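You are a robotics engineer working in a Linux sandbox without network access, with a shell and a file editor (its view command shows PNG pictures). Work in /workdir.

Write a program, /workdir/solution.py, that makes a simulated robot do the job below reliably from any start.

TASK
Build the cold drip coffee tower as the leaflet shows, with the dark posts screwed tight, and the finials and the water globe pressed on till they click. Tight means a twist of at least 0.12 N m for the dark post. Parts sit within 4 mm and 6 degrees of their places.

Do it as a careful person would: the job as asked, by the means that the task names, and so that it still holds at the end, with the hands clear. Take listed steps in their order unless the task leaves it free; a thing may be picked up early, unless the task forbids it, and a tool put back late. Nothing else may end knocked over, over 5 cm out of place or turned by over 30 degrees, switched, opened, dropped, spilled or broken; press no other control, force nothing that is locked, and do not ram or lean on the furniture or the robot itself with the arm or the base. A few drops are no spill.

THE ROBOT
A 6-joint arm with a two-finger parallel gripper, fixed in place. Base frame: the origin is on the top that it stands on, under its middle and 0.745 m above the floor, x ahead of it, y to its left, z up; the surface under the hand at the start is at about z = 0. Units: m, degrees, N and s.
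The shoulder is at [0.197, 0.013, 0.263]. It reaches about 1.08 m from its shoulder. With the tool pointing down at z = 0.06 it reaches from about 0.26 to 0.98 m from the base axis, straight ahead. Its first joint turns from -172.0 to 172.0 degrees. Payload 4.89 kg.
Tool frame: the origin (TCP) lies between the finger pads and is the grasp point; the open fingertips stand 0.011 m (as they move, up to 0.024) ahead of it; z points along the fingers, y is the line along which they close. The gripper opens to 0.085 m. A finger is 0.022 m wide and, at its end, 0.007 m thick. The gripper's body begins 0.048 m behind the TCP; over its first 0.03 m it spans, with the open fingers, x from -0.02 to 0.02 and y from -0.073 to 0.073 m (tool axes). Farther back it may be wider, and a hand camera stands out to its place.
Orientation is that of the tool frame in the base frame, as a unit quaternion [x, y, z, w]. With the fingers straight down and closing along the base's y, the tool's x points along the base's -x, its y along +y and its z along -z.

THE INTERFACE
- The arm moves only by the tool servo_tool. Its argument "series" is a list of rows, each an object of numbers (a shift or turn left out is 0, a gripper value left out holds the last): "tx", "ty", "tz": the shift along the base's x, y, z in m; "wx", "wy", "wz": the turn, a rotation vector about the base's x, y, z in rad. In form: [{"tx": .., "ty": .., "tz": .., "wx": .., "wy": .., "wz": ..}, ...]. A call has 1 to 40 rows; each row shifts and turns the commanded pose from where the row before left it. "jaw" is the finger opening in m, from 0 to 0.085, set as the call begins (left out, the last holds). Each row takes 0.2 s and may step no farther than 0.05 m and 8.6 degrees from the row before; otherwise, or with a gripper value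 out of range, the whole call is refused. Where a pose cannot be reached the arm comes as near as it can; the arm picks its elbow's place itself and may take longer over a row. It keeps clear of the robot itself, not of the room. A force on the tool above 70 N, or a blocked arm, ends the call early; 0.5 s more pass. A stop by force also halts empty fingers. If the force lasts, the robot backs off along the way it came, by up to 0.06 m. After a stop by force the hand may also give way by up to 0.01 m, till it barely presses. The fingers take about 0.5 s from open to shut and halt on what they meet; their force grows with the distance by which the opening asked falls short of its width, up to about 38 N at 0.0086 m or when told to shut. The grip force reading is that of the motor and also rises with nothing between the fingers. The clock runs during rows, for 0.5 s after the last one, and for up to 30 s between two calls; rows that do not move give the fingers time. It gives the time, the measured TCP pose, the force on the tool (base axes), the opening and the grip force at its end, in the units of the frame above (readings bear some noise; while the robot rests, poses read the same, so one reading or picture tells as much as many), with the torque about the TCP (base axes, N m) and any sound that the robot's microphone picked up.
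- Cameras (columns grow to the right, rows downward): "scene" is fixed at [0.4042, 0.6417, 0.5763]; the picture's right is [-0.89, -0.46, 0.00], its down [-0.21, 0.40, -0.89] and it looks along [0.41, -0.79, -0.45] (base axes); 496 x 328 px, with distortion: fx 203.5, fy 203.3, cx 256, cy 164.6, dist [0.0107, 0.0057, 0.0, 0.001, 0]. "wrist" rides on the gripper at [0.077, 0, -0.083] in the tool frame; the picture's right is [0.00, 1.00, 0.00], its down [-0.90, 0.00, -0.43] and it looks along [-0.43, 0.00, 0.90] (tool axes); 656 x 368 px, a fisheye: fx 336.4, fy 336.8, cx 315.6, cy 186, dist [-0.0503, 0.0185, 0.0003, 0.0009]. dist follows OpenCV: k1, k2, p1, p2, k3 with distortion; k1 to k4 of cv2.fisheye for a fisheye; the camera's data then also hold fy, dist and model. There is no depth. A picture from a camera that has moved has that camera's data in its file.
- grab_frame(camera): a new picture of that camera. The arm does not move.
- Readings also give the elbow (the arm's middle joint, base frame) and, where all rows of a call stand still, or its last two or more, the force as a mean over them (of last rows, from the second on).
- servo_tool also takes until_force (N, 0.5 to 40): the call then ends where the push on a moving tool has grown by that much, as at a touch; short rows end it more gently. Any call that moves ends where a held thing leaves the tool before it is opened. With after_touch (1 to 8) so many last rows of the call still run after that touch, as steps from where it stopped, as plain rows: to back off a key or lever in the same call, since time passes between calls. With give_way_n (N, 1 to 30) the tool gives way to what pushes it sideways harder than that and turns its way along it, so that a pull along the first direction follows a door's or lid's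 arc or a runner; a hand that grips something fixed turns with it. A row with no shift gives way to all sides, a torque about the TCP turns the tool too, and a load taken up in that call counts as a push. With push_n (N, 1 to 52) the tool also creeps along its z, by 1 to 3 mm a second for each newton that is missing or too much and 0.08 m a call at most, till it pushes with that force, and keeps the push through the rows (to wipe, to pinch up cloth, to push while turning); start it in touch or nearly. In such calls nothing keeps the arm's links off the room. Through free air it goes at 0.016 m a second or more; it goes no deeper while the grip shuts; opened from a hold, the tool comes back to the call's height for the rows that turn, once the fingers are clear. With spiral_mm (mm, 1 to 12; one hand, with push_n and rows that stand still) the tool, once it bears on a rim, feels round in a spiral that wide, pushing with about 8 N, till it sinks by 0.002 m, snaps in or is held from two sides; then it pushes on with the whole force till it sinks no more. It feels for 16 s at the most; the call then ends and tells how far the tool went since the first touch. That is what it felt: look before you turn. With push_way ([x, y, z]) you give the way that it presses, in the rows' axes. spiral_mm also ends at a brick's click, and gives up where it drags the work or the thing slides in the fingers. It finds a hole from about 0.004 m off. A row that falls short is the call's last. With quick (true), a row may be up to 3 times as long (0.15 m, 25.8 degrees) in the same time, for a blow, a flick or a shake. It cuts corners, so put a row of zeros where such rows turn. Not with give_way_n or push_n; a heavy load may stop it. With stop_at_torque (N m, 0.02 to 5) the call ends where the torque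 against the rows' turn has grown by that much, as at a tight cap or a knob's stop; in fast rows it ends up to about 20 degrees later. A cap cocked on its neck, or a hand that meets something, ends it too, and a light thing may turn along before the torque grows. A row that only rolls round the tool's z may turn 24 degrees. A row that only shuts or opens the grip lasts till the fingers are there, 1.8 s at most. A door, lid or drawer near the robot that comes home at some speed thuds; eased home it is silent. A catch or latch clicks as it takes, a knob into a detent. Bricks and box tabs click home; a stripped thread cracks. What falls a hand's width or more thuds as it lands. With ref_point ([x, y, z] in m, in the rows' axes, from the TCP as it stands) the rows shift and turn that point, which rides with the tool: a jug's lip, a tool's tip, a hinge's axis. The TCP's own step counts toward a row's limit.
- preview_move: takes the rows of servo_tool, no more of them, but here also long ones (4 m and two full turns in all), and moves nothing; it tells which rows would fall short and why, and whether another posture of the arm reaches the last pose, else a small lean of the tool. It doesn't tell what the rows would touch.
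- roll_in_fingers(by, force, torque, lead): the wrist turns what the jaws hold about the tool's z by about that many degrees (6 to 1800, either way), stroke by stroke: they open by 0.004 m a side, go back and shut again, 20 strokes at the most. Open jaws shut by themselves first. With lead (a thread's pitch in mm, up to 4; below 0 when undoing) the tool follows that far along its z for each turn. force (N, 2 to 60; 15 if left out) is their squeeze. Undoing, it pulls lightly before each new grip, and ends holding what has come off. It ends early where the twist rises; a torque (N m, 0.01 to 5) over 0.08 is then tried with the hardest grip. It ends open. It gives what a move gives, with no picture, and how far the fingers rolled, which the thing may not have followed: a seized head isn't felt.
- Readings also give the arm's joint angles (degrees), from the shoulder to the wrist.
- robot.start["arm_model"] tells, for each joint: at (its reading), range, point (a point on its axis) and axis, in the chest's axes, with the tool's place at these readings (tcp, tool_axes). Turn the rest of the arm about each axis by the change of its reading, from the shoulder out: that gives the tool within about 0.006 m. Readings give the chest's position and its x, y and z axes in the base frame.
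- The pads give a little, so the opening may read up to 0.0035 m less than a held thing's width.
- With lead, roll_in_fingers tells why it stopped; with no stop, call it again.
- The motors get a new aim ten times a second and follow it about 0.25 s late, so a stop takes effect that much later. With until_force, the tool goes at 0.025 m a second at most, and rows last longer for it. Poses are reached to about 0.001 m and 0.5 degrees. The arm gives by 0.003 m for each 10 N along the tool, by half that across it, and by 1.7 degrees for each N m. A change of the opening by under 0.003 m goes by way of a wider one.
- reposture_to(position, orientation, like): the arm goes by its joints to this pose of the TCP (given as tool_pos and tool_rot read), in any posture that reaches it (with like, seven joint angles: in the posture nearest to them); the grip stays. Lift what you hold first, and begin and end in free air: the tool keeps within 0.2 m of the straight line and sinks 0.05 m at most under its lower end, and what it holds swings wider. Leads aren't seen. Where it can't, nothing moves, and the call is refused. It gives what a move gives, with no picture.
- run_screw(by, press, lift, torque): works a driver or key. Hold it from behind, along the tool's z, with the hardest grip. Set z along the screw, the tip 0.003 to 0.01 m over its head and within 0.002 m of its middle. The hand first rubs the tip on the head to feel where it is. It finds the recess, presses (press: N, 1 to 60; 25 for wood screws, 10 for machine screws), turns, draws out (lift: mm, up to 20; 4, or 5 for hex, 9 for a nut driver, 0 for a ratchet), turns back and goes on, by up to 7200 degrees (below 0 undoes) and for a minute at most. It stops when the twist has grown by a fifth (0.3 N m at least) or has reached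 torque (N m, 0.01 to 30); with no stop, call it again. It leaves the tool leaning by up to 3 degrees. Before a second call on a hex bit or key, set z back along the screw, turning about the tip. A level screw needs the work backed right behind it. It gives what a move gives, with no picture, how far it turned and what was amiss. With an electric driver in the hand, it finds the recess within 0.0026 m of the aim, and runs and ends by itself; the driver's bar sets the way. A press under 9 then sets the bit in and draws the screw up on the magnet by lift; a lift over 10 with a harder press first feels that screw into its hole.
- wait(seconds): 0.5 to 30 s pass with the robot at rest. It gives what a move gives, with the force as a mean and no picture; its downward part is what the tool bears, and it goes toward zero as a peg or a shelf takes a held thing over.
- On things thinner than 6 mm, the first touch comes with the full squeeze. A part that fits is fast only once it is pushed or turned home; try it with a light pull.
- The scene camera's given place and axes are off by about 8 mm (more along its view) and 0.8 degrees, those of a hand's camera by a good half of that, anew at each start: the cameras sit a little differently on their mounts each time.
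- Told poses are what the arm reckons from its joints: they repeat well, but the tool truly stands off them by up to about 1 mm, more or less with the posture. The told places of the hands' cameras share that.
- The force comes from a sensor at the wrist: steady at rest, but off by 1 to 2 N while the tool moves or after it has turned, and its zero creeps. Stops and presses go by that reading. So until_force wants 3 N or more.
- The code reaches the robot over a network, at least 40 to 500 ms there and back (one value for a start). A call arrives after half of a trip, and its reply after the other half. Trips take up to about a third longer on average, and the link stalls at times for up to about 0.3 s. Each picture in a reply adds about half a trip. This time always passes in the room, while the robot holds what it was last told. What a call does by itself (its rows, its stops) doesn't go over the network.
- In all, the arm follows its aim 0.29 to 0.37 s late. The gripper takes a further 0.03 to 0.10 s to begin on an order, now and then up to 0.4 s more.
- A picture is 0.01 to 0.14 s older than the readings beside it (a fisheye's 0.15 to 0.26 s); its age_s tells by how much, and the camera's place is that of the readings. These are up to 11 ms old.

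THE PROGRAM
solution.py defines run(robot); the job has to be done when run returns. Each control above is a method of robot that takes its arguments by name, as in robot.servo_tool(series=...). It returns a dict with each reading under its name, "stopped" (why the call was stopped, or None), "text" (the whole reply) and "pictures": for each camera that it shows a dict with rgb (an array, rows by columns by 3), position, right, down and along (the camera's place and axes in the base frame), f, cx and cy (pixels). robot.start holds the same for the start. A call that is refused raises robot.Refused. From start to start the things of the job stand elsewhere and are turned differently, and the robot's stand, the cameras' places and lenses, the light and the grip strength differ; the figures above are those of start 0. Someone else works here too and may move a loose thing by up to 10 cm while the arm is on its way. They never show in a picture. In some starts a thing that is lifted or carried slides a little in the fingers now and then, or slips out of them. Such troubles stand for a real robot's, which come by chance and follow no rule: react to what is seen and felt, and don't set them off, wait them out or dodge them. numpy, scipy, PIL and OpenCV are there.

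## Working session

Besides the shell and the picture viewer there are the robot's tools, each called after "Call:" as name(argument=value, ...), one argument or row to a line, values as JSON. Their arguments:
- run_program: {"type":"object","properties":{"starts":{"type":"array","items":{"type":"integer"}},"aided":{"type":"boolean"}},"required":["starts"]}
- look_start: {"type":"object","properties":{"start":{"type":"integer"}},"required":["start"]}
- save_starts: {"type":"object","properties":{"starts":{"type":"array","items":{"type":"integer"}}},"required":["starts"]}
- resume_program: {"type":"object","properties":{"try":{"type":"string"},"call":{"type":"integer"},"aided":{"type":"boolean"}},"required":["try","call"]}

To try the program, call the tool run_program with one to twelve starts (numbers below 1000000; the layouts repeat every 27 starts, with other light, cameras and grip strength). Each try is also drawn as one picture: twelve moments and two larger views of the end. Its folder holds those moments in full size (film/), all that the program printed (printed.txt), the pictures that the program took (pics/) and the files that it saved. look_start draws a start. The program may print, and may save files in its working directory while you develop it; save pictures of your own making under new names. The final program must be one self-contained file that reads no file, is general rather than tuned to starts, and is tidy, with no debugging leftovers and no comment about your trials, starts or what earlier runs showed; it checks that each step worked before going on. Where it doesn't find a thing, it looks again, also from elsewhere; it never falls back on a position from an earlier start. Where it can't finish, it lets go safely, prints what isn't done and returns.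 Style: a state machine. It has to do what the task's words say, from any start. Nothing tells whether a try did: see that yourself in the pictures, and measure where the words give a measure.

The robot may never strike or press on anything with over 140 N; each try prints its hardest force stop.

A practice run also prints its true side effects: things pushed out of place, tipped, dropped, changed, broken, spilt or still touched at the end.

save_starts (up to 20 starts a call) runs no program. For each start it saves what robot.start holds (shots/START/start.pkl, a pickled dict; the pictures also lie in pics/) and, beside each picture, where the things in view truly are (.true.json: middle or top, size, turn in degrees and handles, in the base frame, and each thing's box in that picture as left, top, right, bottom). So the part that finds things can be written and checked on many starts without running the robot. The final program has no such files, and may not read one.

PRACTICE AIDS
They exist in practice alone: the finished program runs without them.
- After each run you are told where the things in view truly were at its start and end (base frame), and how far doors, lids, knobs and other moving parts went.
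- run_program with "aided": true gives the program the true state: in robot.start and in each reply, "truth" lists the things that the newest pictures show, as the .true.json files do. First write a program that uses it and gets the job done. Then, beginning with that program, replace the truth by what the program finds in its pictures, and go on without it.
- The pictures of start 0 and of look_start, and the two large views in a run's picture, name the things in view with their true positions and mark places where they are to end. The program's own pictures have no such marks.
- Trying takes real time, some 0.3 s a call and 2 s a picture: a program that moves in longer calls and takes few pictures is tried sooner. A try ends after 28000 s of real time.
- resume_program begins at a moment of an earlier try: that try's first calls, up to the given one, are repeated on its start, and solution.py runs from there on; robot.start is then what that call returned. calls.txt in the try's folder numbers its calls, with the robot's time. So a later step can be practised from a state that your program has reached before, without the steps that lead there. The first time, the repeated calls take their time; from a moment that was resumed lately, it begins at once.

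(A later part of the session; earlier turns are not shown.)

```bash
cd /workdir; ls; wc -l src/*
```

```text
ba0.py
build.sh
cal0.npy
cals.pkl
cam.py
dev.py
e1.py
e2.py
e3.py
e4.py
keep
kin.py
lay.py
lib0.py
lib1.py
mk.sh
mont.py
ortho0.py
pics
pk.py
prof.py
reach.py
resume.sh
runs
shots
sm.py
solution.py
src
start0
t1.py
t10.py
t11.py
t12.py
t13.py
t14.py
t15.py
t2.py
t3.py
t4.py
t5.py
t6.py
t7.py
t8.py
t9.py
tp.py
truth.py
tune.py
vw.py
  308 src/a_geometry.py
  266 src/b_vision.py
  163 src/c_finding.py
  457 src/d_planning.py
   78 src/e_arm.py
  362 src/f_job.py
  110 src/x_debug.py
 1744 total
```

```bash
cd /workdir; cat src/a_geometry.py src/b_vision.py
```

```text
"""Builds the cold drip coffee tower with a six-joint arm and its wrist camera."""
import itertools
import re
from dataclasses import dataclass
from enum import Enum, auto

import cv2
import numpy as np
from scipy.optimize import least_squares
from scipy.sparse.csgraph import dijkstra
from scipy.spatial.transform import Rotation

MM = 0.001
UP = np.array([0.0, 0.0, 1.0])


# ---------------------------------------------------------------- geometry

def polar(degrees, length=1.0):
    """The level vector (or vectors) of that heading and length."""
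    angle = np.radians(degrees)
    return np.stack([length * np.cos(angle), length * np.sin(angle), 0 * angle * length], -1)


def heading(vector):
    return np.degrees(np.arctan2(vector[..., 1], vector[..., 0]))


def wrap(degrees, period=360.0):
    return (degrees + period / 2) % period - period / 2


def unit(vector):
    return vector / (np.linalg.norm(vector, axis=-1, keepdims=True) + 1e-12)


def turn(axes, degrees):
    return Rotation.from_euler(axes, degrees, degrees=True).as_matrix()


class Pose:
    """A place p and a rotation matrix R."""

    def __init__(self, p=(0, 0, 0), R=np.eye(3)):
        self.p = np.array(p, float)
        self.R = R

    def __matmul__(self, other):
        return Pose(self(other.p), self.R @ other.R)

    def __call__(self, points):
        return np.asarray(points) @ self.R.T + self.p

    def local(self, points):
        return (np.asarray(points) - self.p) @ self.R

    def inverse(self):
        return Pose(-self.p @ self.R, self.R.T)

    def shifted(self, shift):
        return Pose(self.p + shift, self.R)

    def twisted(self, twist, pivot):
        """Shifted by twist[:3] and turned by twist[3:] about the pivot."""
        R = Rotation.from_rotvec(twist[3:]).as_matrix()
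        return Pose(pivot + R @ (self.p - pivot) + twist[:3], R @ self.R)

    def twist_to(self, goal):
        return np.r_[goal.p - self.p, Rotation.from_matrix(goal.R @ self.R.T).as_rotvec()]

    @property
    def yaw(self):
        return heading(self.R[:, 0])

    @property
    def lean(self):
        return np.degrees(np.arccos(np.clip(self.R[2, 2], -1, 1)))


def standing(place, yaw=0.0):
    return Pose(place, turn('z', yaw))


def ray_hits(points, eye, cylinders):
    """Which points are hidden from the eye by upright cylinders (x, y, radius, bottom, top)."""
    x, y, radius, bottom, top = (column[:, None] for column in np.asarray(cylinders).T)
    way = eye - points + 1e-9
    dx, dy = points[:, 0] - x, points[:, 1] - y
    square = way[:, 0] ** 2 + way[:, 1] ** 2
    middle = -(dx * way[:, 0] + dy * way[:, 1]) / square
    spread = middle ** 2 - (dx ** 2 + dy ** 2 - radius ** 2) / square
    half = np.sqrt(np.maximum(spread, 0))
    low, high = (bottom - points[:, 2]) / way[:, 2], (top - points[:, 2]) / way[:, 2]
    enter = np.maximum(np.maximum(middle - half, np.minimum(low, high)), 0)
    leave = np.minimum(np.minimum(middle + half, np.maximum(low, high)), 1)
    return (leave > enter).any(0)


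# ---------------------------------------------------------------- shapes
# An edge sample is a row of: point, tangent, the normals of the two faces that meet there, and
# whether the edge shows even where it is not on the outline. Sizes are given in mm.

def edge_rows(points, tangents, normal_a, normal_b, shows):
    columns = np.broadcast_arrays(points * MM, tangents, normal_a, normal_b)
    rows = np.concatenate(columns, -1).reshape(-1, 12)
    return np.c_[rows, np.full(len(rows), shows)]


def round_of(radius):
    """Outward and tangent directions at even steps round a circle."""
    angles = np.linspace(0, 360, int(np.clip(4 * radius, 20, 180)), endpoint=False)
    return polar(angles), polar(angles + 90)


def rim(radius, height, at=(0, 0, 0), facing=UP):
    """A circle that shows on a surface: a crease, a lip or a change of colour."""
    out, along = round_of(radius)
    return edge_rows(radius * out + height * UP + at, along, facing, facing, True)


def turned(profile, at=(0, 0, 0)):
    """Edge samples of a solid of revolution; the profile holds (radius, height), from below."""
    corners = np.array([(0, profile[0][1]), *profile, (0, profile[-1][1])], float)
    steps = np.diff(corners, axis=0)
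    normals = unit(steps[:, ::-1] * [1, -1])
    rows = []
    for (radius, height), before, after in zip(corners[1:-1], normals, normals[1:]):
        if before[0] * after[1] - before[1] * after[0] > 0:
            out, along = round_of(radius)
            rows.append(edge_rows(radius * out + height * UP + at, along,
                                  before[0] * out + before[1] * UP,
                                  after[0] * out + after[1] * UP, False))
    angles = np.arange(0.0, 360, 5)
    for start, step, normal in zip(corners, steps, normals):
        count = int(abs(step[1]) / 1.5)
        for radius, height in start + np.outer((np.arange(count) + 0.5) / max(count, 1), step):
            rows.append(edge_rows(polar(angles, radius) + height * UP + at,
                                  unit(polar(angles, step[0]) + step[1] * UP),
                                  polar(angles - 2.5, normal[0]) + normal[1] * UP,
                                  polar(angles + 2.5, normal[0]) + normal[1] * UP, False))
    return np.vstack(rows)


def slab(outline, thickness):
    """Edge samples of a flat plate; the outline runs anticlockwise in short steps."""
    along = unit(np.roll(outline, -1, 0) - np.roll(outline, 1, 0))
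    out = np.cross(along, UP)
    return np.vstack([edge_rows(outline + thickness * UP, along, UP, out, False),
                      edge_rows(outline, along, out, -UP, False)])


class Shape:
    """Edges to see a thing by, a hull of cylinders to keep clear of, and its profile."""

    def __init__(self, hull, profile=None, edges=(), clear=False, symmetry=0):
        self.hull = np.array(hull, float) * MM
        self.edges = np.vstack([*edges, *([turned(profile)] if profile else [])])
        self.clear = clear
        self.symmetry = symmetry
        self.height = self.hull[:, 4].max()
        self.radius = (np.hypot(*self.hull[:, :2].T) + self.hull[:, 2]).max()
        self.core = [np.array([0, 0, min(r0, r1) - 0.5, z0 + 0.2, z1 - 0.2]) * MM
                     for (r0, z0), (r1, z1) in zip(profile or [], (profile or [])[1:])
                     if z1 - z0 > 0.5 and min(r0, r1) > 1]

    def contour(self, eye):
        """The points and tangents of the edges that show from the eye (all in own axes)."""
        sight = eye - self.edges[:, :3]
        a = np.einsum('ij,ij->i', sight, self.edges[:, 6:9]) > 0
        b = np.einsum('ij,ij->i', sight, self.edges[:, 9:12]) > 0
        marked = self.edges[:, 12] > 0
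        seen = self.edges[(a != b) | marked & (a | self.clear)]
        if self.core:
            seen = seen[~ray_hits(seen[:, :3], eye, self.core) | (seen[:, 12] > 0) & self.clear]
        return seen[:, :3], seen[:, 3:6]


def stack(*layers):
    """A hull of coaxial cylinders from (radius, top) pairs."""
    bottoms = [0] + [top for _, top in layers]
    return [(0, 0, radius, bottom, top) for (radius, top), bottom in zip(layers, bottoms)]


POST_CIRCLE = 64
THREAD_DEPTH = 3 * MM
CORNERS = (0.0, 120.0, 240.0)
PEGS = list(itertools.product((-60, 0, 60), (-30, 30)))


def three_armed_plate(hole):
    hub, half = 33.5, 12.8
    side = np.c_[np.arange(np.sqrt(hub ** 2 - half ** 2), POST_CIRCLE, 1.5)] * [1, 0, 0]
    root = np.degrees(np.arcsin(half / hub))
    arm = np.vstack([side - [0, half, 0],
                     polar(np.linspace(-90, 90, 27), half) + [POST_CIRCLE, 0, 0],
                     side[::-1] + [0, half, 0],
                     polar(np.linspace(root, 120 - root, 30)[1:-1], hub)])
    outline = np.vstack([arm @ turn('z', corner).T for corner in CORNERS])
    holes = [rim(4.6, 10, polar(corner, POST_CIRCLE)) for corner in CORNERS]
    hull = [(*polar(corner, reach)[:2], half + 1, 0, 10)
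            for corner in CORNERS for reach in (38, 51, POST_CIRCLE)]
    return Shape(hull + stack((hub, 10)), edges=[slab(outline, 10), rim(hole, 10), *holes],
                 symmetry=120)


def post_rack(length=166, width=105):
    corners = np.array([(-1, -1, 0), (1, -1, 0), (1, 1, 0), (-1, 1, 0)]) * [length / 2, width / 2, 0]
    outline = np.vstack([np.linspace(a, b, 50, endpoint=False)
                         for a, b in zip(corners, np.roll(corners, -1, 0))])
    hull = [(x, 0, 53, 0, 20) for x in (-30, 0, 30)]
    hull += [(x, y, radius, 0, top) for x, y in PEGS for radius, top in ((26, 20), (4, 36))]
    return Shape(hull, edges=[slab(outline, 20)], symmetry=180)


def base_studs():
    spots = [polar(corner, POST_CIRCLE) for corner in CORNERS]
    return Shape([(x, y, 3, 24, 35) for x, y, _ in spots],
                 edges=[turned([(2.6, 24), (2.6, 33), (2, 35)], spot) for spot in spots], symmetry=120)


SHAPES = {
    'base': Shape(stack((88, 24), (41, 27)), [(85.5, 0), (88, 6.5), (88, 20), (84, 24)],
                  [rim(38.2, 26.8), rim(41.2, 28.8)]),
    'studs': base_studs(),
    'rack': post_rack(),
    'pedestal': Shape(stack((90, 330)), [(90, 0), (90, 330)]),
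    'block': Shape(stack((26, 34)), [(26, 0), (26, 33.5)], [rim(8.2, 33.5)]),
    'dark post': Shape(stack((11.5, 92), (4, 118)),
                       [(11.2, 0), (11.1, 18), (10.2, 24), (11, 48), (10.1, 76), (11.1, 82), (11.1, 92),
                        (4, 92), (4, 117), (3.3, 118)]),
    'pale post': Shape(stack((9.5, 104), (4, 124)),
                       [(9.1, 0), (9.1, 20), (8.4, 26), (9.1, 52), (8.3, 88), (9.2, 94), (9.2, 104),
                        (4, 104), (4, 123), (3.3, 124)]),
    'carafe': Shape(stack((37, 52), (24, 82)),
                    [(34.8, 0), (36.8, 4), (36.8, 39), (21, 60), (22.7, 60), (22.7, 74.5), (22.5, 82)],
                    [rim(22.7, 74.5), rim(22.5, 82)], clear=True),
    'ring plate': three_armed_plate(18.7),
    'glass': Shape(stack((26, 70)), [(18, 0), (18, 8), (26.2, 8), (26, 70)], [rim(26, 70)], clear=True),
    'filter': Shape(stack((22, 5), (5, 49)),
                    [(22, 4), (22, 4.8), (2.5, 4.8), (2.5, 35.2), (4.8, 35.2), (4.8, 46.5), (2.5, 49)]),
    'dish': Shape(stack((27, 17)), edges=[rim(27.2, 16.8), rim(20.8, 16.8)]),
    'valve plate': three_armed_plate(8),
    'finial': Shape(stack((9, 25)), [(8.8, 0), (8.8, 12.8), (7.4, 18), (4.5, 22), (1, 25)]),
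    'valve': Shape(stack((7.5, 29), (14, 39), (8, 52)),
                   [(1.5, 0), (4.5, 9), (4.7, 12), (7.1, 16), (7.1, 30), (13.7, 30), (13.7, 39), (7.5, 39),
                    (8.5, 44), (6.5, 52)]),
    'globe': Shape(stack((20, 13), (42, 62), (26, 79)),
                   [(20, 0), (20, 13.2), (35, 22), (41.3, 37), (40, 48.2), (26, 62.5), (26.4, 79)],
                   [rim(26.4, 79)], clear=True),
    'lid': Shape(stack((28, 14), (9, 31)),
                 [(21, 0), (21, 6.7), (28, 6.7), (28, 9), (4.7, 14), (4.7, 20.5), (8.7, 20.5), (8.7, 27),
                  (6.2, 31)]),
}


@dataclass(eq=False)
class Thing:
    kind: str
    pose: Pose
    score: float = 1.0

    @property
    def shape(self):
        return SHAPES[self.kind]

    @property
    def middle(self):
        return self.pose(UP * self.shape.height / 2)

    @property
    def top(self):
        return self.pose(UP * self.shape.height)

    @property
    def extent(self):
        return np.hypot(self.shape.radius, self.shape.height / 2)

    @property
    def lying(self):
        return self.pose.lean > 20

    def at(self, pose):
        return Thing(self.kind, pose)

    def distance(self, points):
        """The signed distance of points from the hull."""
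        local = self.pose.local(points)[..., None, :]
        x, y, radius, bottom, top = self.shape.hull.T
        across = np.hypot(local[..., 0] - x, local[..., 1] - y) - radius
        along = np.maximum(bottom - local[..., 2], local[..., 2] - top)
        outside = np.hypot(np.maximum(across, 0), np.maximum(along, 0))
        return (outside + np.minimum(np.maximum(across, along), 0)).min(-1)


class Leaflet:
    """The standing leaflet, a tent; its pose is the middle of its front foot, with x to the front."""
    WIDTH, HEIGHT, DEPTH = 0.43, 0.255, 0.33
    kind, extent = 'leaflet', 0.38

    def __init__(self, pose):
        self.pose = pose
        self.middle = pose((-self.DEPTH / 2, 0, 0))

    def distance(self, points):
        x, y, z = np.moveaxis(self.pose.local(points), -1, 0)
        slope = np.arctan2(self.HEIGHT, self.DEPTH / 2)
        faces = (np.abs(x + self.DEPTH / 2) - self.DEPTH / 2) * np.sin(slope) + z * np.cos(slope)
        return np.max([faces, np.abs(y) - self.WIDTH / 2, z - self.HEIGHT], axis=0)


# ---------------------------------------------------------------- vision

CAMERA_MOUNT = Pose((0.077, 0, -0.0828),
                    np.array([(0, 1, 0), (-0.9026, 0, -0.4305), (-0.4305, 0, 0.9026)]).T)
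SEE_THROUGH = ('leaflet', 'rack', 'clutter')


def sample(image, pixels):
    """The image's values at these pixels, interpolated; zero outside it."""
    flat = np.asarray(pixels, np.float32).reshape(-1, 2)
    padded = np.resize(flat, (-(-max(len(flat), 1) // 512), 512, 2))
    values = cv2.remap(image, padded, None, cv2.INTER_LINEAR).reshape(-1, *image.shape[2:])
    return values[:len(flat)].reshape(*np.shape(pixels)[:-1], *image.shape[2:])


def fingertip_advance(width):
    """How far the fingertips stand ahead of the TCP at that opening."""
    return 0.011 + 0.057 * (np.sqrt(1 - ((width / 2 - 0.0055) / 0.057) ** 2) - np.cos(np.radians(40)))


def edge_tensor(colour):
    """The colour gradient's structure tensor (xx, xy, yy), with hue weighing more than shade."""
    grey = colour.mean(2, keepdims=True)
    image = cv2.GaussianBlur(grey + 2 * (colour - grey), (0, 0), 0.7)
    dx = cv2.Scharr(image, -1, 1, 0) / 32
    dy = cv2.Scharr(image, -1, 0, 1) / 32
    return np.dstack([(dx * dx).mean(2), (dx * dy).mean(2), (dy * dy).mean(2)])


def edge_field(tensor, faint=0.025):
    """Edge strength from 0 to 1, as a vector of twice the edge normal's angle."""
    xx, xy, yy = np.moveaxis(tensor, 2, 0)
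    return np.dstack([xx - yy, 2 * xy]) / (xx + yy + faint ** 2)[..., None]


class View:
    """A wrist picture with its camera, the tool's pose and the opening when it was taken."""

    def __init__(self, picture, width, correction=Pose()):
        left, _, right = np.linalg.svd(np.array([picture[k] for k in ('right', 'down', 'along')]).T)
        self.told = Pose(picture['position'], left @ right)
        self.tool = self.told @ CAMERA_MOUNT.inverse()
        self.focal = np.array([picture['f'], picture['fy']])
        self.centre = np.array([picture['cx'], picture['cy']])
        self.lens = np.r_[picture['dist'][::-1], 1]
        self.width = width
        self.rgb = picture['rgb']
        self.correct(correction)
        self.colour = self.rgb.astype(np.float32) / self.table_colour()
        self.tensor = edge_tensor(self.colour)
        self.edges = edge_field(self.tensor)

    def correct(self, correction):
        """Applies the measured error of the camera's mount, and masks the fingers anew."""
        self.camera = self.told @ correction
        self.free = np.zeros(self.rgb.shape[:2], np.float32)
        self.free[3:-3, 3:-3] = 1
        tip, pad = fingertip_advance(self.width), self.width / 2
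        blocks = [(0.012, -0.0005, 0.009, 0.001, -0.04), (0.012, 0.002, 0.017, -0.018, -0.04),
                  (0.021, -0.002, 0.032, -0.035, -0.06)]
        for side, (half, inner, outer, front, back) in itertools.product((-1, 1), blocks):
            box = itertools.product((-half, half), (side * (pad + inner), side * (pad + outer)),
                                    (tip + front, tip + back))
            self.mask(self.tool(list(box)))

    def mask(self, points):
        """Leaves out the part of the picture that these points span."""
        cv2.fillConvexPoly(self.free, cv2.convexHull(self.project(points).round().astype(np.int32)), 0)

    def table_colour(self):
        """The commonest near-grey colour of the picture."""
        pixels = self.rgb[::4, ::4][self.free[::4, ::4] > 0].astype(np.float32) + 1
        logs = np.log(pixels)
        greyish = (np.ptp(logs, axis=1) < 0.35) & (pixels[:, 1] > 70) & (pixels[:, 1] < 200)
        return np.median(pixels[greyish] if greyish.any() else pixels, axis=0)

    def project(self, points, camera=None):
        local = (camera or self.camera).local(points)
        off_axis = np.hypot(local[..., 0], local[..., 1]) + 1e-12
        angle = np.minimum(np.arctan2(off_axis, local[..., 2]), 1.6)
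        scale = angle * np.polyval(self.lens, angle ** 2) / off_axis
        return local[..., :2] * scale[..., None] * self.focal + self.centre

    def sight(self, pixels):
        """The directions of these pixels' rays, in the camera's axes."""
        flat = (pixels - self.centre) / self.focal
        angle = bent = np.linalg.norm(flat, axis=-1, keepdims=True)
        for _ in range(6):
            angle = bent / np.polyval(self.lens, angle ** 2)
        return np.concatenate([unit(flat) * np.sin(angle), np.cos(angle)], -1)

    def outline(self, thing, others=()):
        """The edge points of a thing that this view should show, with their normals in it."""
        eye = self.camera.p
        points, tangents = thing.shape.contour(thing.pose.local(eye))
        points, tangents = thing.pose(points), tangents @ thing.pose.R.T
        pixels = self.project(points)
        along = self.project(points + MM * tangents) - pixels
        shown = sample(self.free, pixels) > 0.99
        sight = unit(thing.middle - eye)
        for other in others:
            aside = np.linalg.norm(np.cross(other.middle - eye, sight))
            if other is not thing and shown.any() and aside < other.extent + thing.extent:
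                hull = other.shape.hull + np.array([0, 0, 1.5, 1, 0]) * MM
                shown[shown] = ~ray_hits(other.pose.local(points[shown]), other.pose.local(eye), hull)
        return points[shown], unit(along[shown])[:, ::-1] * [1, -1]

    def agreement(self, pixels, normals, edges=None):
        """From -1 to 1: how well an edge with that normal shows at each pixel."""
        doubled = np.stack([normals[:, 0] ** 2 - normals[:, 1] ** 2, 2 * normals[:, 0] * normals[:, 1]], -1)
        return (sample(self.edges if edges is None else edges, pixels) * doubled).sum(-1)

    def match(self, thing):
        """How well a thing's outline lies on the picture's edges."""
        points, normals = self.outline(thing)
        return self.agreement(self.project(points), normals).sum() / max(len(points), 12)

    def nearest_edges(self, pixels, normals, reach):
        """The distance along each normal to the likeliest edge, and that edge's weight."""
        steps = np.arange(-reach - 1, reach + 1.01, 0.5)
        tensors = sample(self.tensor, pixels[:, None] + steps[:, None] * normals[:, None])
        nx, ny = normals.T[:, :, None]
        slope = np.sqrt(np.maximum(tensors[..., 0] * nx * nx + 2 * tensors[..., 1] * nx * ny
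                                   + tensors[..., 2] * ny * ny, 0))
        before, here, after = slope[:, :-4], slope[:, 2:-2], slope[:, 4:]
        peaks = (here >= slope[:, 1:-3]) & (here > slope[:, 3:-1]) & (2 * here > before + after)
        best = np.argmax(peaks * here * np.exp(-(steps[2:-2] / reach) ** 2), axis=1)
        before, here, after, found = (a[np.arange(len(best)), best] for a in (before, here, after, peaks))
        fine = np.clip(0.5 * (after - before) / np.maximum(2 * here - before - after, 1e-6), -0.5, 0.5)
        offsets = steps[2:-2][best] + fine
        weights = self.agreement(pixels + offsets[:, None] * normals, normals)
        return offsets, found * np.maximum(weights, 0) ** 2


def freedoms(axes=np.eye(3), **spreads):
    """The ways a pose may be off, as twists of one spread: x, y, z in mm, rx, ry, rz in degrees."""
    twists = np.zeros((len(spreads), 6))
    for twist, (name, spread) in zip(twists, spreads.items()):
        axis = axes[:, 'xyz'.index(name[-1])]
        twist[:] = np.r_[0 * axis, np.radians(spread) * axis] if name[0] == 'r' else np.r_[spread * MM * axis, 0 * axis]
    return twists


@dataclass
class Fit:
    motion: Pose
    score: float
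    points: int


def fit(things, views, twists, others=(), pivot=None):
    """The motion, of up to some 2.5 spreads along the twists, that lays things on the views' edges."""
    pivot = things[0].middle if pivot is None else pivot
    others = [other for other in others if other not in things and other.kind not in SEE_THROUGH]

    def linearise(amounts):
        motion = Pose().twisted(amounts @ twists, pivot)
        moved = [thing.at(motion @ thing.pose) for thing in things]
        for view in views:
            outlines = [view.outline(thing, [*others, *moved]) for thing in moved]
            points, normals = (np.vstack(part) for part in zip(*outlines))
            pixels = view.project(points)
            moves = twists[:, None, :3] + np.cross(twists[:, None, 3:], points - motion(pivot))
            yield view, pixels, normals, (view.project(points + 0.01 * moves) - pixels) / 0.01

    amounts = np.zeros(len(twists))
    seen = [entry for entry in linearise(amounts) if len(entry[1])]
    if sum(len(entry[1]) for entry in seen) < 12:
        return Fit(Pose(), 0.0, 0)

    swing = np.max([np.linalg.norm(slopes, axis=2).mean(1) for *_, slopes in seen], axis=0)
    counts = np.ceil(2.5 * swing / 1.5)
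    while np.prod(2 * counts + 1) > 6000:
        counts[np.argmax(counts)] -= 1
    trials = np.stack(np.meshgrid(*[np.linspace(-2.5, 2.5, 2 * int(n) + 1) for n in counts]), -1)
    trials = trials.reshape(-1, len(twists))
    blur = float(np.clip(np.max(2.5 * swing / counts) / 2, 0.7, 3))
    total, used = 0, 0
    for view, pixels, normals, slopes in seen:
        some = slice(None, None, 1 + len(pixels) // 100)
        moved = pixels[some] + np.tensordot(trials, slopes[:, some], 1)
        total = total + view.agreement(moved, normals[some], cv2.GaussianBlur(view.edges, (0, 0), blur)).sum(1)
        used += moved.shape[1]
    amounts = trials[np.argmax(total / used - 0.008 * (trials ** 2).sum(1))]

    for reach in (2 * blur + 1.5, 3.0, 2.5, 2.0, 2.0, 1.5):
        normal, pull = np.eye(len(twists)), -amounts
        for view, pixels, normals, slopes in linearise(amounts):
            if len(pixels):
                offsets, weights = view.nearest_edges(pixels, normals, reach)
                rows = (slopes * normals).sum(2)
                weighted = rows * weights / (1 + (2.5 * offsets / reach) ** 2) / 3
                normal, pull = normal + weighted @ rows.T, pull + weighted @ offsets
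        amounts = amounts + np.linalg.solve(normal, pull)
    marks = np.concatenate([view.agreement(pixels, normals) for view, pixels, normals, _ in linearise(amounts)])
    return Fit(Pose().twisted(amounts @ twists, pivot), float(marks.sum() / max(len(marks), 12)), len(marks))


def locate(thing, views, others, spread):
    """The fit of a thing on the table that may be off by a few times the spread (mm)."""
    nearest = sorted(views, key=lambda view: np.linalg.norm(view.camera.p - thing.middle))[:5]
    turning = {'rz': min(spread + 1, 4)} if thing.shape.symmetry or thing.lying else {}
    return fit([thing], nearest, freedoms(x=spread, y=spread, **turning), others)


def follow_load(load, view, doubtful):
    """The load as it sits in the fingers now: it may have slid down there, or even turned."""
    held = load.at(view.tool @ load.pose)
    lowered = max((held.at(held.pose.shifted(-drop * MM * UP)) for drop in range(-4, 18)), key=view.match)
    best = fit([lowered], [view], freedoms(z=0.5))
    pose, to_beat = best.motion @ lowered.pose, best.score + (0.03 if doubtful else 0.08) + 4 / max(best.points, 1)
    if np.linalg.norm(pose.p - held.pose.p) < 1.5 * MM:
        pose = held.pose
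    twists = freedoms(turn('z', heading(view.tool.R[:, 1]) - 90), x=1.5, z=2.5, ry=5)
    for start in (lowered, held):
        askew = fit([start], [view], twists, pivot=view.tool((0, 0, fingertip_advance(view.width) - 0.005)))
        if askew.score > to_beat:
            pose, to_beat = askew.motion @ start.pose, askew.score
    return load.at(view.tool.inverse() @ pose)


def measure_mount(views, thing):
    """The error of the camera's mount, from spots that several views share.

    These tell little of the camera's height, so that is set by a thing that stands on the table.
    """
    sift = cv2.SIFT_create(contrastThreshold=0.02, enable_precise_upscale=True)
    features = []
    for view in views:
        spots, marks = sift.detectAndCompute(cv2.cvtColor(view.rgb, cv2.COLOR_RGB2GRAY),
                                             cv2.erode(view.free, np.ones((9, 9))).astype(np.uint8))
        if len(spots) > 1:
            features.append((view.told, view.sight(np.array([spot.pt for spot in spots])), marks))
    pairs = []
    for (told_a, rays_a, marks_a), (told_b, rays_b, marks_b) in itertools.combinations(features, 2):
        matches = np.array([(best.queryIdx, best.trainIdx) for best, second
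                            in cv2.BFMatcher().knnMatch(marks_a, marks_b, k=2)
                            if best.distance < 0.7 * second.distance]).reshape(-1, 2).astype(int)
        pairs.append((told_a, rays_a[matches[:, 0]], told_b, rays_b[matches[:, 1]]))

    def correction(error, depth):
        """Shifts the camera along the tool's axes (mm) and turns it (mrad)."""
        return Pose(np.r_[error[:2], depth] * MM @ CAMERA_MOUNT.R,
                    Rotation.from_rotvec(error[2:] * MM).as_matrix())

    def misses(error, depth):
        result, mount = [error / 30], correction(error, depth)
        for told_a, rays_a, told_b, rays_b in pairs:
            a, b = told_a @ mount, told_b @ mount
            u, v, between = rays_a @ a.R.T, rays_b @ b.R.T, unit(b.p - a.p)
            plane_u, plane_v = np.cross(between, u), np.cross(between, v)
            result.append((plane_u * v).sum(1) / np.sqrt((plane_u ** 2 + plane_v ** 2).sum(1))
                          * views[0].focal[0])
        return np.concatenate(result)

    error, depth = np.zeros(5), 0.0
    for scale, spread in ((2.0, 5), (0.5, 2), (0.3, 1), (0.3, 1)):
        error = least_squares(misses, error, loss='cauchy', f_scale=scale, args=(depth,)).x
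        for view in views:
            view.correct(correction(error, depth))
        pose = fit([thing], views, freedoms(x=spread, y=spread, z=spread, rz=2)).motion @ thing.pose
        depth += pose.p[2] / MM
        thing = thing.at(pose.shifted(-pose.p[2] * UP))
    return correction(error, depth)
```

```bash
cd /workdir; cat src/c_finding.py
```

```text
# ---------------------------------------------------------------- finding things

# Mean and spread of log(red / green), log(green / blue) and log(green), against the table.
COLOURS = {
    'table': ((0.0, 0.0, -0.1), (0.04, 0.05, 0.35)),
    'brown': ((0.29, 0.2, -0.5), (0.08, 0.11, 0.4)),
    'orange': ((0.39, 0.42, 0.0), (0.06, 0.1, 0.25)),
    'brass': ((0.22, 0.63, -0.2), (0.09, 0.18, 0.55)),
    'pale': ((0.14, 0.32, 0.15), (0.06, 0.1, 0.3)),
    'cream': ((0.07, 0.25, 0.38), (0.07, 0.08, 0.25)),
    'white': ((-0.04, -0.04, 0.5), (0.06, 0.07, 0.22)),
    'clear': ((-0.09, -0.03, 0.2), (0.05, 0.06, 0.2)),
    'paper': ((0.0, 0.03, 0.35), (0.05, 0.06, 0.2)),
}

# The colour of each kind of thing, and the height (mm) at which it is looked for.
LOOKS = {
    'base': ('brown', 22), 'rack': ('pale', 18), 'block': ('cream', 30),
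    'ring plate': ('brown', 8), 'valve plate': ('orange', 8), 'lid': ('brown', 8),
    'dark post': ('brown', 60), 'pale post': ('pale', 70),
    'carafe': ('clear', 25), 'glass': ('clear', 35), 'globe': ('clear', 37),
    'filter': ('white', 4), 'dish': ('white', 15), 'finial': ('brass', 10), 'valve': ('brass', 34),
}


class Chart:
    """Views laid over each other on level planes, to find things by colour and outline."""
    STEP = 0.002
    CORNER = np.array([0.16, -0.7, 0.0])
    SIZE = (500, 590)

    def __init__(self, views):
        self.views = views
        self.places = self.CORNER + np.dstack([*np.indices(self.SIZE), np.zeros(self.SIZE)]) * self.STEP
        self.hues = []
        for view in views:
            logs = np.log(cv2.GaussianBlur(view.colour, (0, 0), 0.8) + 0.02)
            self.hues.append(np.dstack([-np.diff(logs, axis=2), logs[..., 1]]))
        self.pixels = {}

    def layers(self, colour, height):
        """For each view: how like the colour the plane at that height looks, and where it shows."""
        if height not in self.pixels:
            self.pixels[height] = [view.project(self.places + height * UP).astype(np.float32)
                                   for view in self.views]
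        mean, spread = np.float32(COLOURS[colour])
        likeness = [np.exp(-(((hue - mean) / spread) ** 2).sum(2) / 3) * view.free
                    for hue, view in zip(self.hues, self.views)]
        return [np.array([cv2.remap(image, pixels, None, cv2.INTER_LINEAR)
                          for image, pixels in zip(images, self.pixels[height])])
                for images in (likeness, [view.free for view in self.views])]

    def plane(self, colour, height):
        likeness, shown = self.layers(colour, height)
        return likeness.sum(0) / np.maximum(shown.sum(0), 2)

    def distances(self, thing, height):
        return thing.distance(self.places[::2, ::2] + height * UP).repeat(2, 0).repeat(2, 1)

    def offsets(self, reach):
        count = int(reach / self.STEP)
        return np.dstack([*np.mgrid[-count:count + 1, -count:count + 1], np.zeros((2 * count + 1,) * 2)]) * self.STEP

    def peaks(self, plane, patterns, count, apart):
        """The best places for any of the (inside, around) patterns: (match, place, pattern)."""
        matches = np.array([cv2.filter2D(plane, -1, np.float32(inside / inside.sum() - around / around.sum()))
                            for inside, around in patterns])
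        best = matches.max(0)
        for _ in range(count):
            cell = np.unravel_index(best.argmax(), best.shape)
            yield float(best[cell]), self.places[cell], matches[:, cell[0], cell[1]].argmax()
            cv2.circle(best, (int(cell[1]), int(cell[0])), int(apart / self.STEP), -1, -1)

    def leaflet(self):
        yaws = np.arange(20.0, 71, 2)
        patterns = []
        for yaw in yaws:
            x, y, _ = np.moveaxis(self.offsets(0.25) @ turn('z', yaw), 2, 0)
            inside = (x < 0) & (x > -0.016) & (np.abs(y) < Leaflet.WIDTH / 2)
            in_front = (x > 0) & (x < 0.016) & (np.abs(y) < Leaflet.WIDTH / 2)
            beside = (x < 0) & (x > -0.03) & (np.abs(np.abs(y) - Leaflet.WIDTH / 2 - 0.015) < 0.012)
            patterns.append((inside, in_front | beside))
        plane = self.plane('paper', 0.002) - 0.5 * self.plane('table', 0.002)
        match, place, pattern = next(self.peaks(plane, patterns, 1, 0))
        return Leaflet(standing(place, yaws[pattern])) if match > 0.15 else None

    def candidates(self, kind, count, known, rest=Pose()):
        """Where things of a kind may be that rest on the table in that way, each with a score."""
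        shape, (colour, height) = SHAPES[kind], LOOKS[kind]
        height = rest(UP * height * MM)[2]
        period = shape.symmetry if rest.lean < 1 else 360
        poses = [standing((0, 0, 0), yaw) @ rest for yaw in np.arange(0, period or 1, 10)]
        offsets = self.offsets(np.hypot(shape.radius, shape.height / 2 * (rest.lean > 1)) + 0.014)
        gaps = [Thing(kind, pose).distance(offsets + height * UP) for pose in poses]
        patterns = [(gap < 0, (gap > 0.003) & (gap < 0.012)) for gap in gaps]
        plane = self.plane(colour, height)
        for thing in known:
            plane[self.distances(thing, height) < 0.002] = 0
        guesses = [(match, poses[pattern].shifted(place))
                   for match, place, pattern in self.peaks(plane, patterns, count + (4 if shape.clear else 2),
                                                           np.clip(1.3 * shape.radius, 0.02, 0.045))]
        for rack in [thing for thing in known if thing.kind == 'rack' and 'post' in kind and rest.lean < 1]:
            pegs = rack.pose([(x * MM, y * MM, 0.02) for x, y in PEGS])
            guesses += [(0.7 * self.at(plane, peg), standing(peg)) for peg in pegs]
        spreads = (10, 3) if shape.clear or kind == 'rack' else (3,)
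        for match, pose in guesses:
            if match > 0.05:
                thing = Thing(kind, pose)
                for spread in spreads:
                    found = locate(thing, self.views, known, spread)
                    thing = Thing(kind, found.motion @ thing.pose, found.score + min(match, 0.5))
                yield thing

    def choose(self, wanted, known, rests=lambda kind: [Pose()]):
        """The likeliest things for a list of kinds, no two in one place."""
        wanted, found = list(wanted), []
        offers = [thing for kind in set(wanted) for rest in rests(kind)
                  for thing in self.candidates(kind, wanted.count(kind), known, rest)]
        for thing in sorted(offers, key=lambda thing: -thing.score):
            apart = all(min(other.distance(thing.middle), thing.distance(other.middle)) > 0.003
                        for other in found)
            if thing.kind in wanted and thing.score > 0.75 and apart:
                wanted.remove(thing.kind)
                found.append(thing)
        return found

    @classmethod
    def at(cls, image, points):
        """The values of a chart's image under these points."""
        cells = np.round((points - cls.CORNER)[..., :2] / cls.STEP).astype(int)
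        return image[np.clip(cells[..., 0], 0, cls.SIZE[0] - 1), np.clip(cells[..., 1], 0, cls.SIZE[1] - 1)]

    def ground(self, known):
        """How far each place lies inside the table's usable part, and the unknown things on it."""
        likeness, shown = self.layers('table', 0.0)
        usable = cv2.medianBlur(likeness.max(0), 5) > 0.5
        apart = np.min([self.distances(thing, 0.005) - 0.075 * (thing.kind == 'rack') for thing in known], axis=0)
        odd = cv2.morphologyEx(np.uint8(~usable), cv2.MORPH_OPEN, np.ones((6, 6)))
        _, labels, stats, _ = cv2.connectedComponentsWithStats(odd)
        areas, taken = stats[:, 4] * self.STEP ** 2, np.zeros(self.SIZE, bool)
        for label in np.flatnonzero((areas > 0.0005) & (areas < 0.1)):
            cells = (labels == label) & (shown.sum(0) > 0.99)
            if cells.any() and (areas[label] > 0.024 or apart[cells].min() > 0.005):
                taken |= cells & (apart > 0.02)
        for thing in known:
            usable |= self.distances(thing, 0.005) < 0.012
        inside, outside = (cv2.distanceTransform(np.uint8(cells), cv2.DIST_L2, 5) * self.STEP
                           for cells in (usable, ~taken))
        return inside, Clutter(np.clip(outside - 0.012, 0, 1))


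class Clutter:
    """Whatever else stands on the table, as a chart of the distance from it and a supposed height."""
    kind, middle, extent = 'clutter', np.zeros(3), 2.0

    def __init__(self, gaps):
        self.gaps, self.height = gaps, 0.1

    def distance(self, points):
        across, above = Chart.at(self.gaps, points), points[..., 2] - self.height
        return np.where(across > 0, np.hypot(across, np.maximum(above, 0)), above)
```

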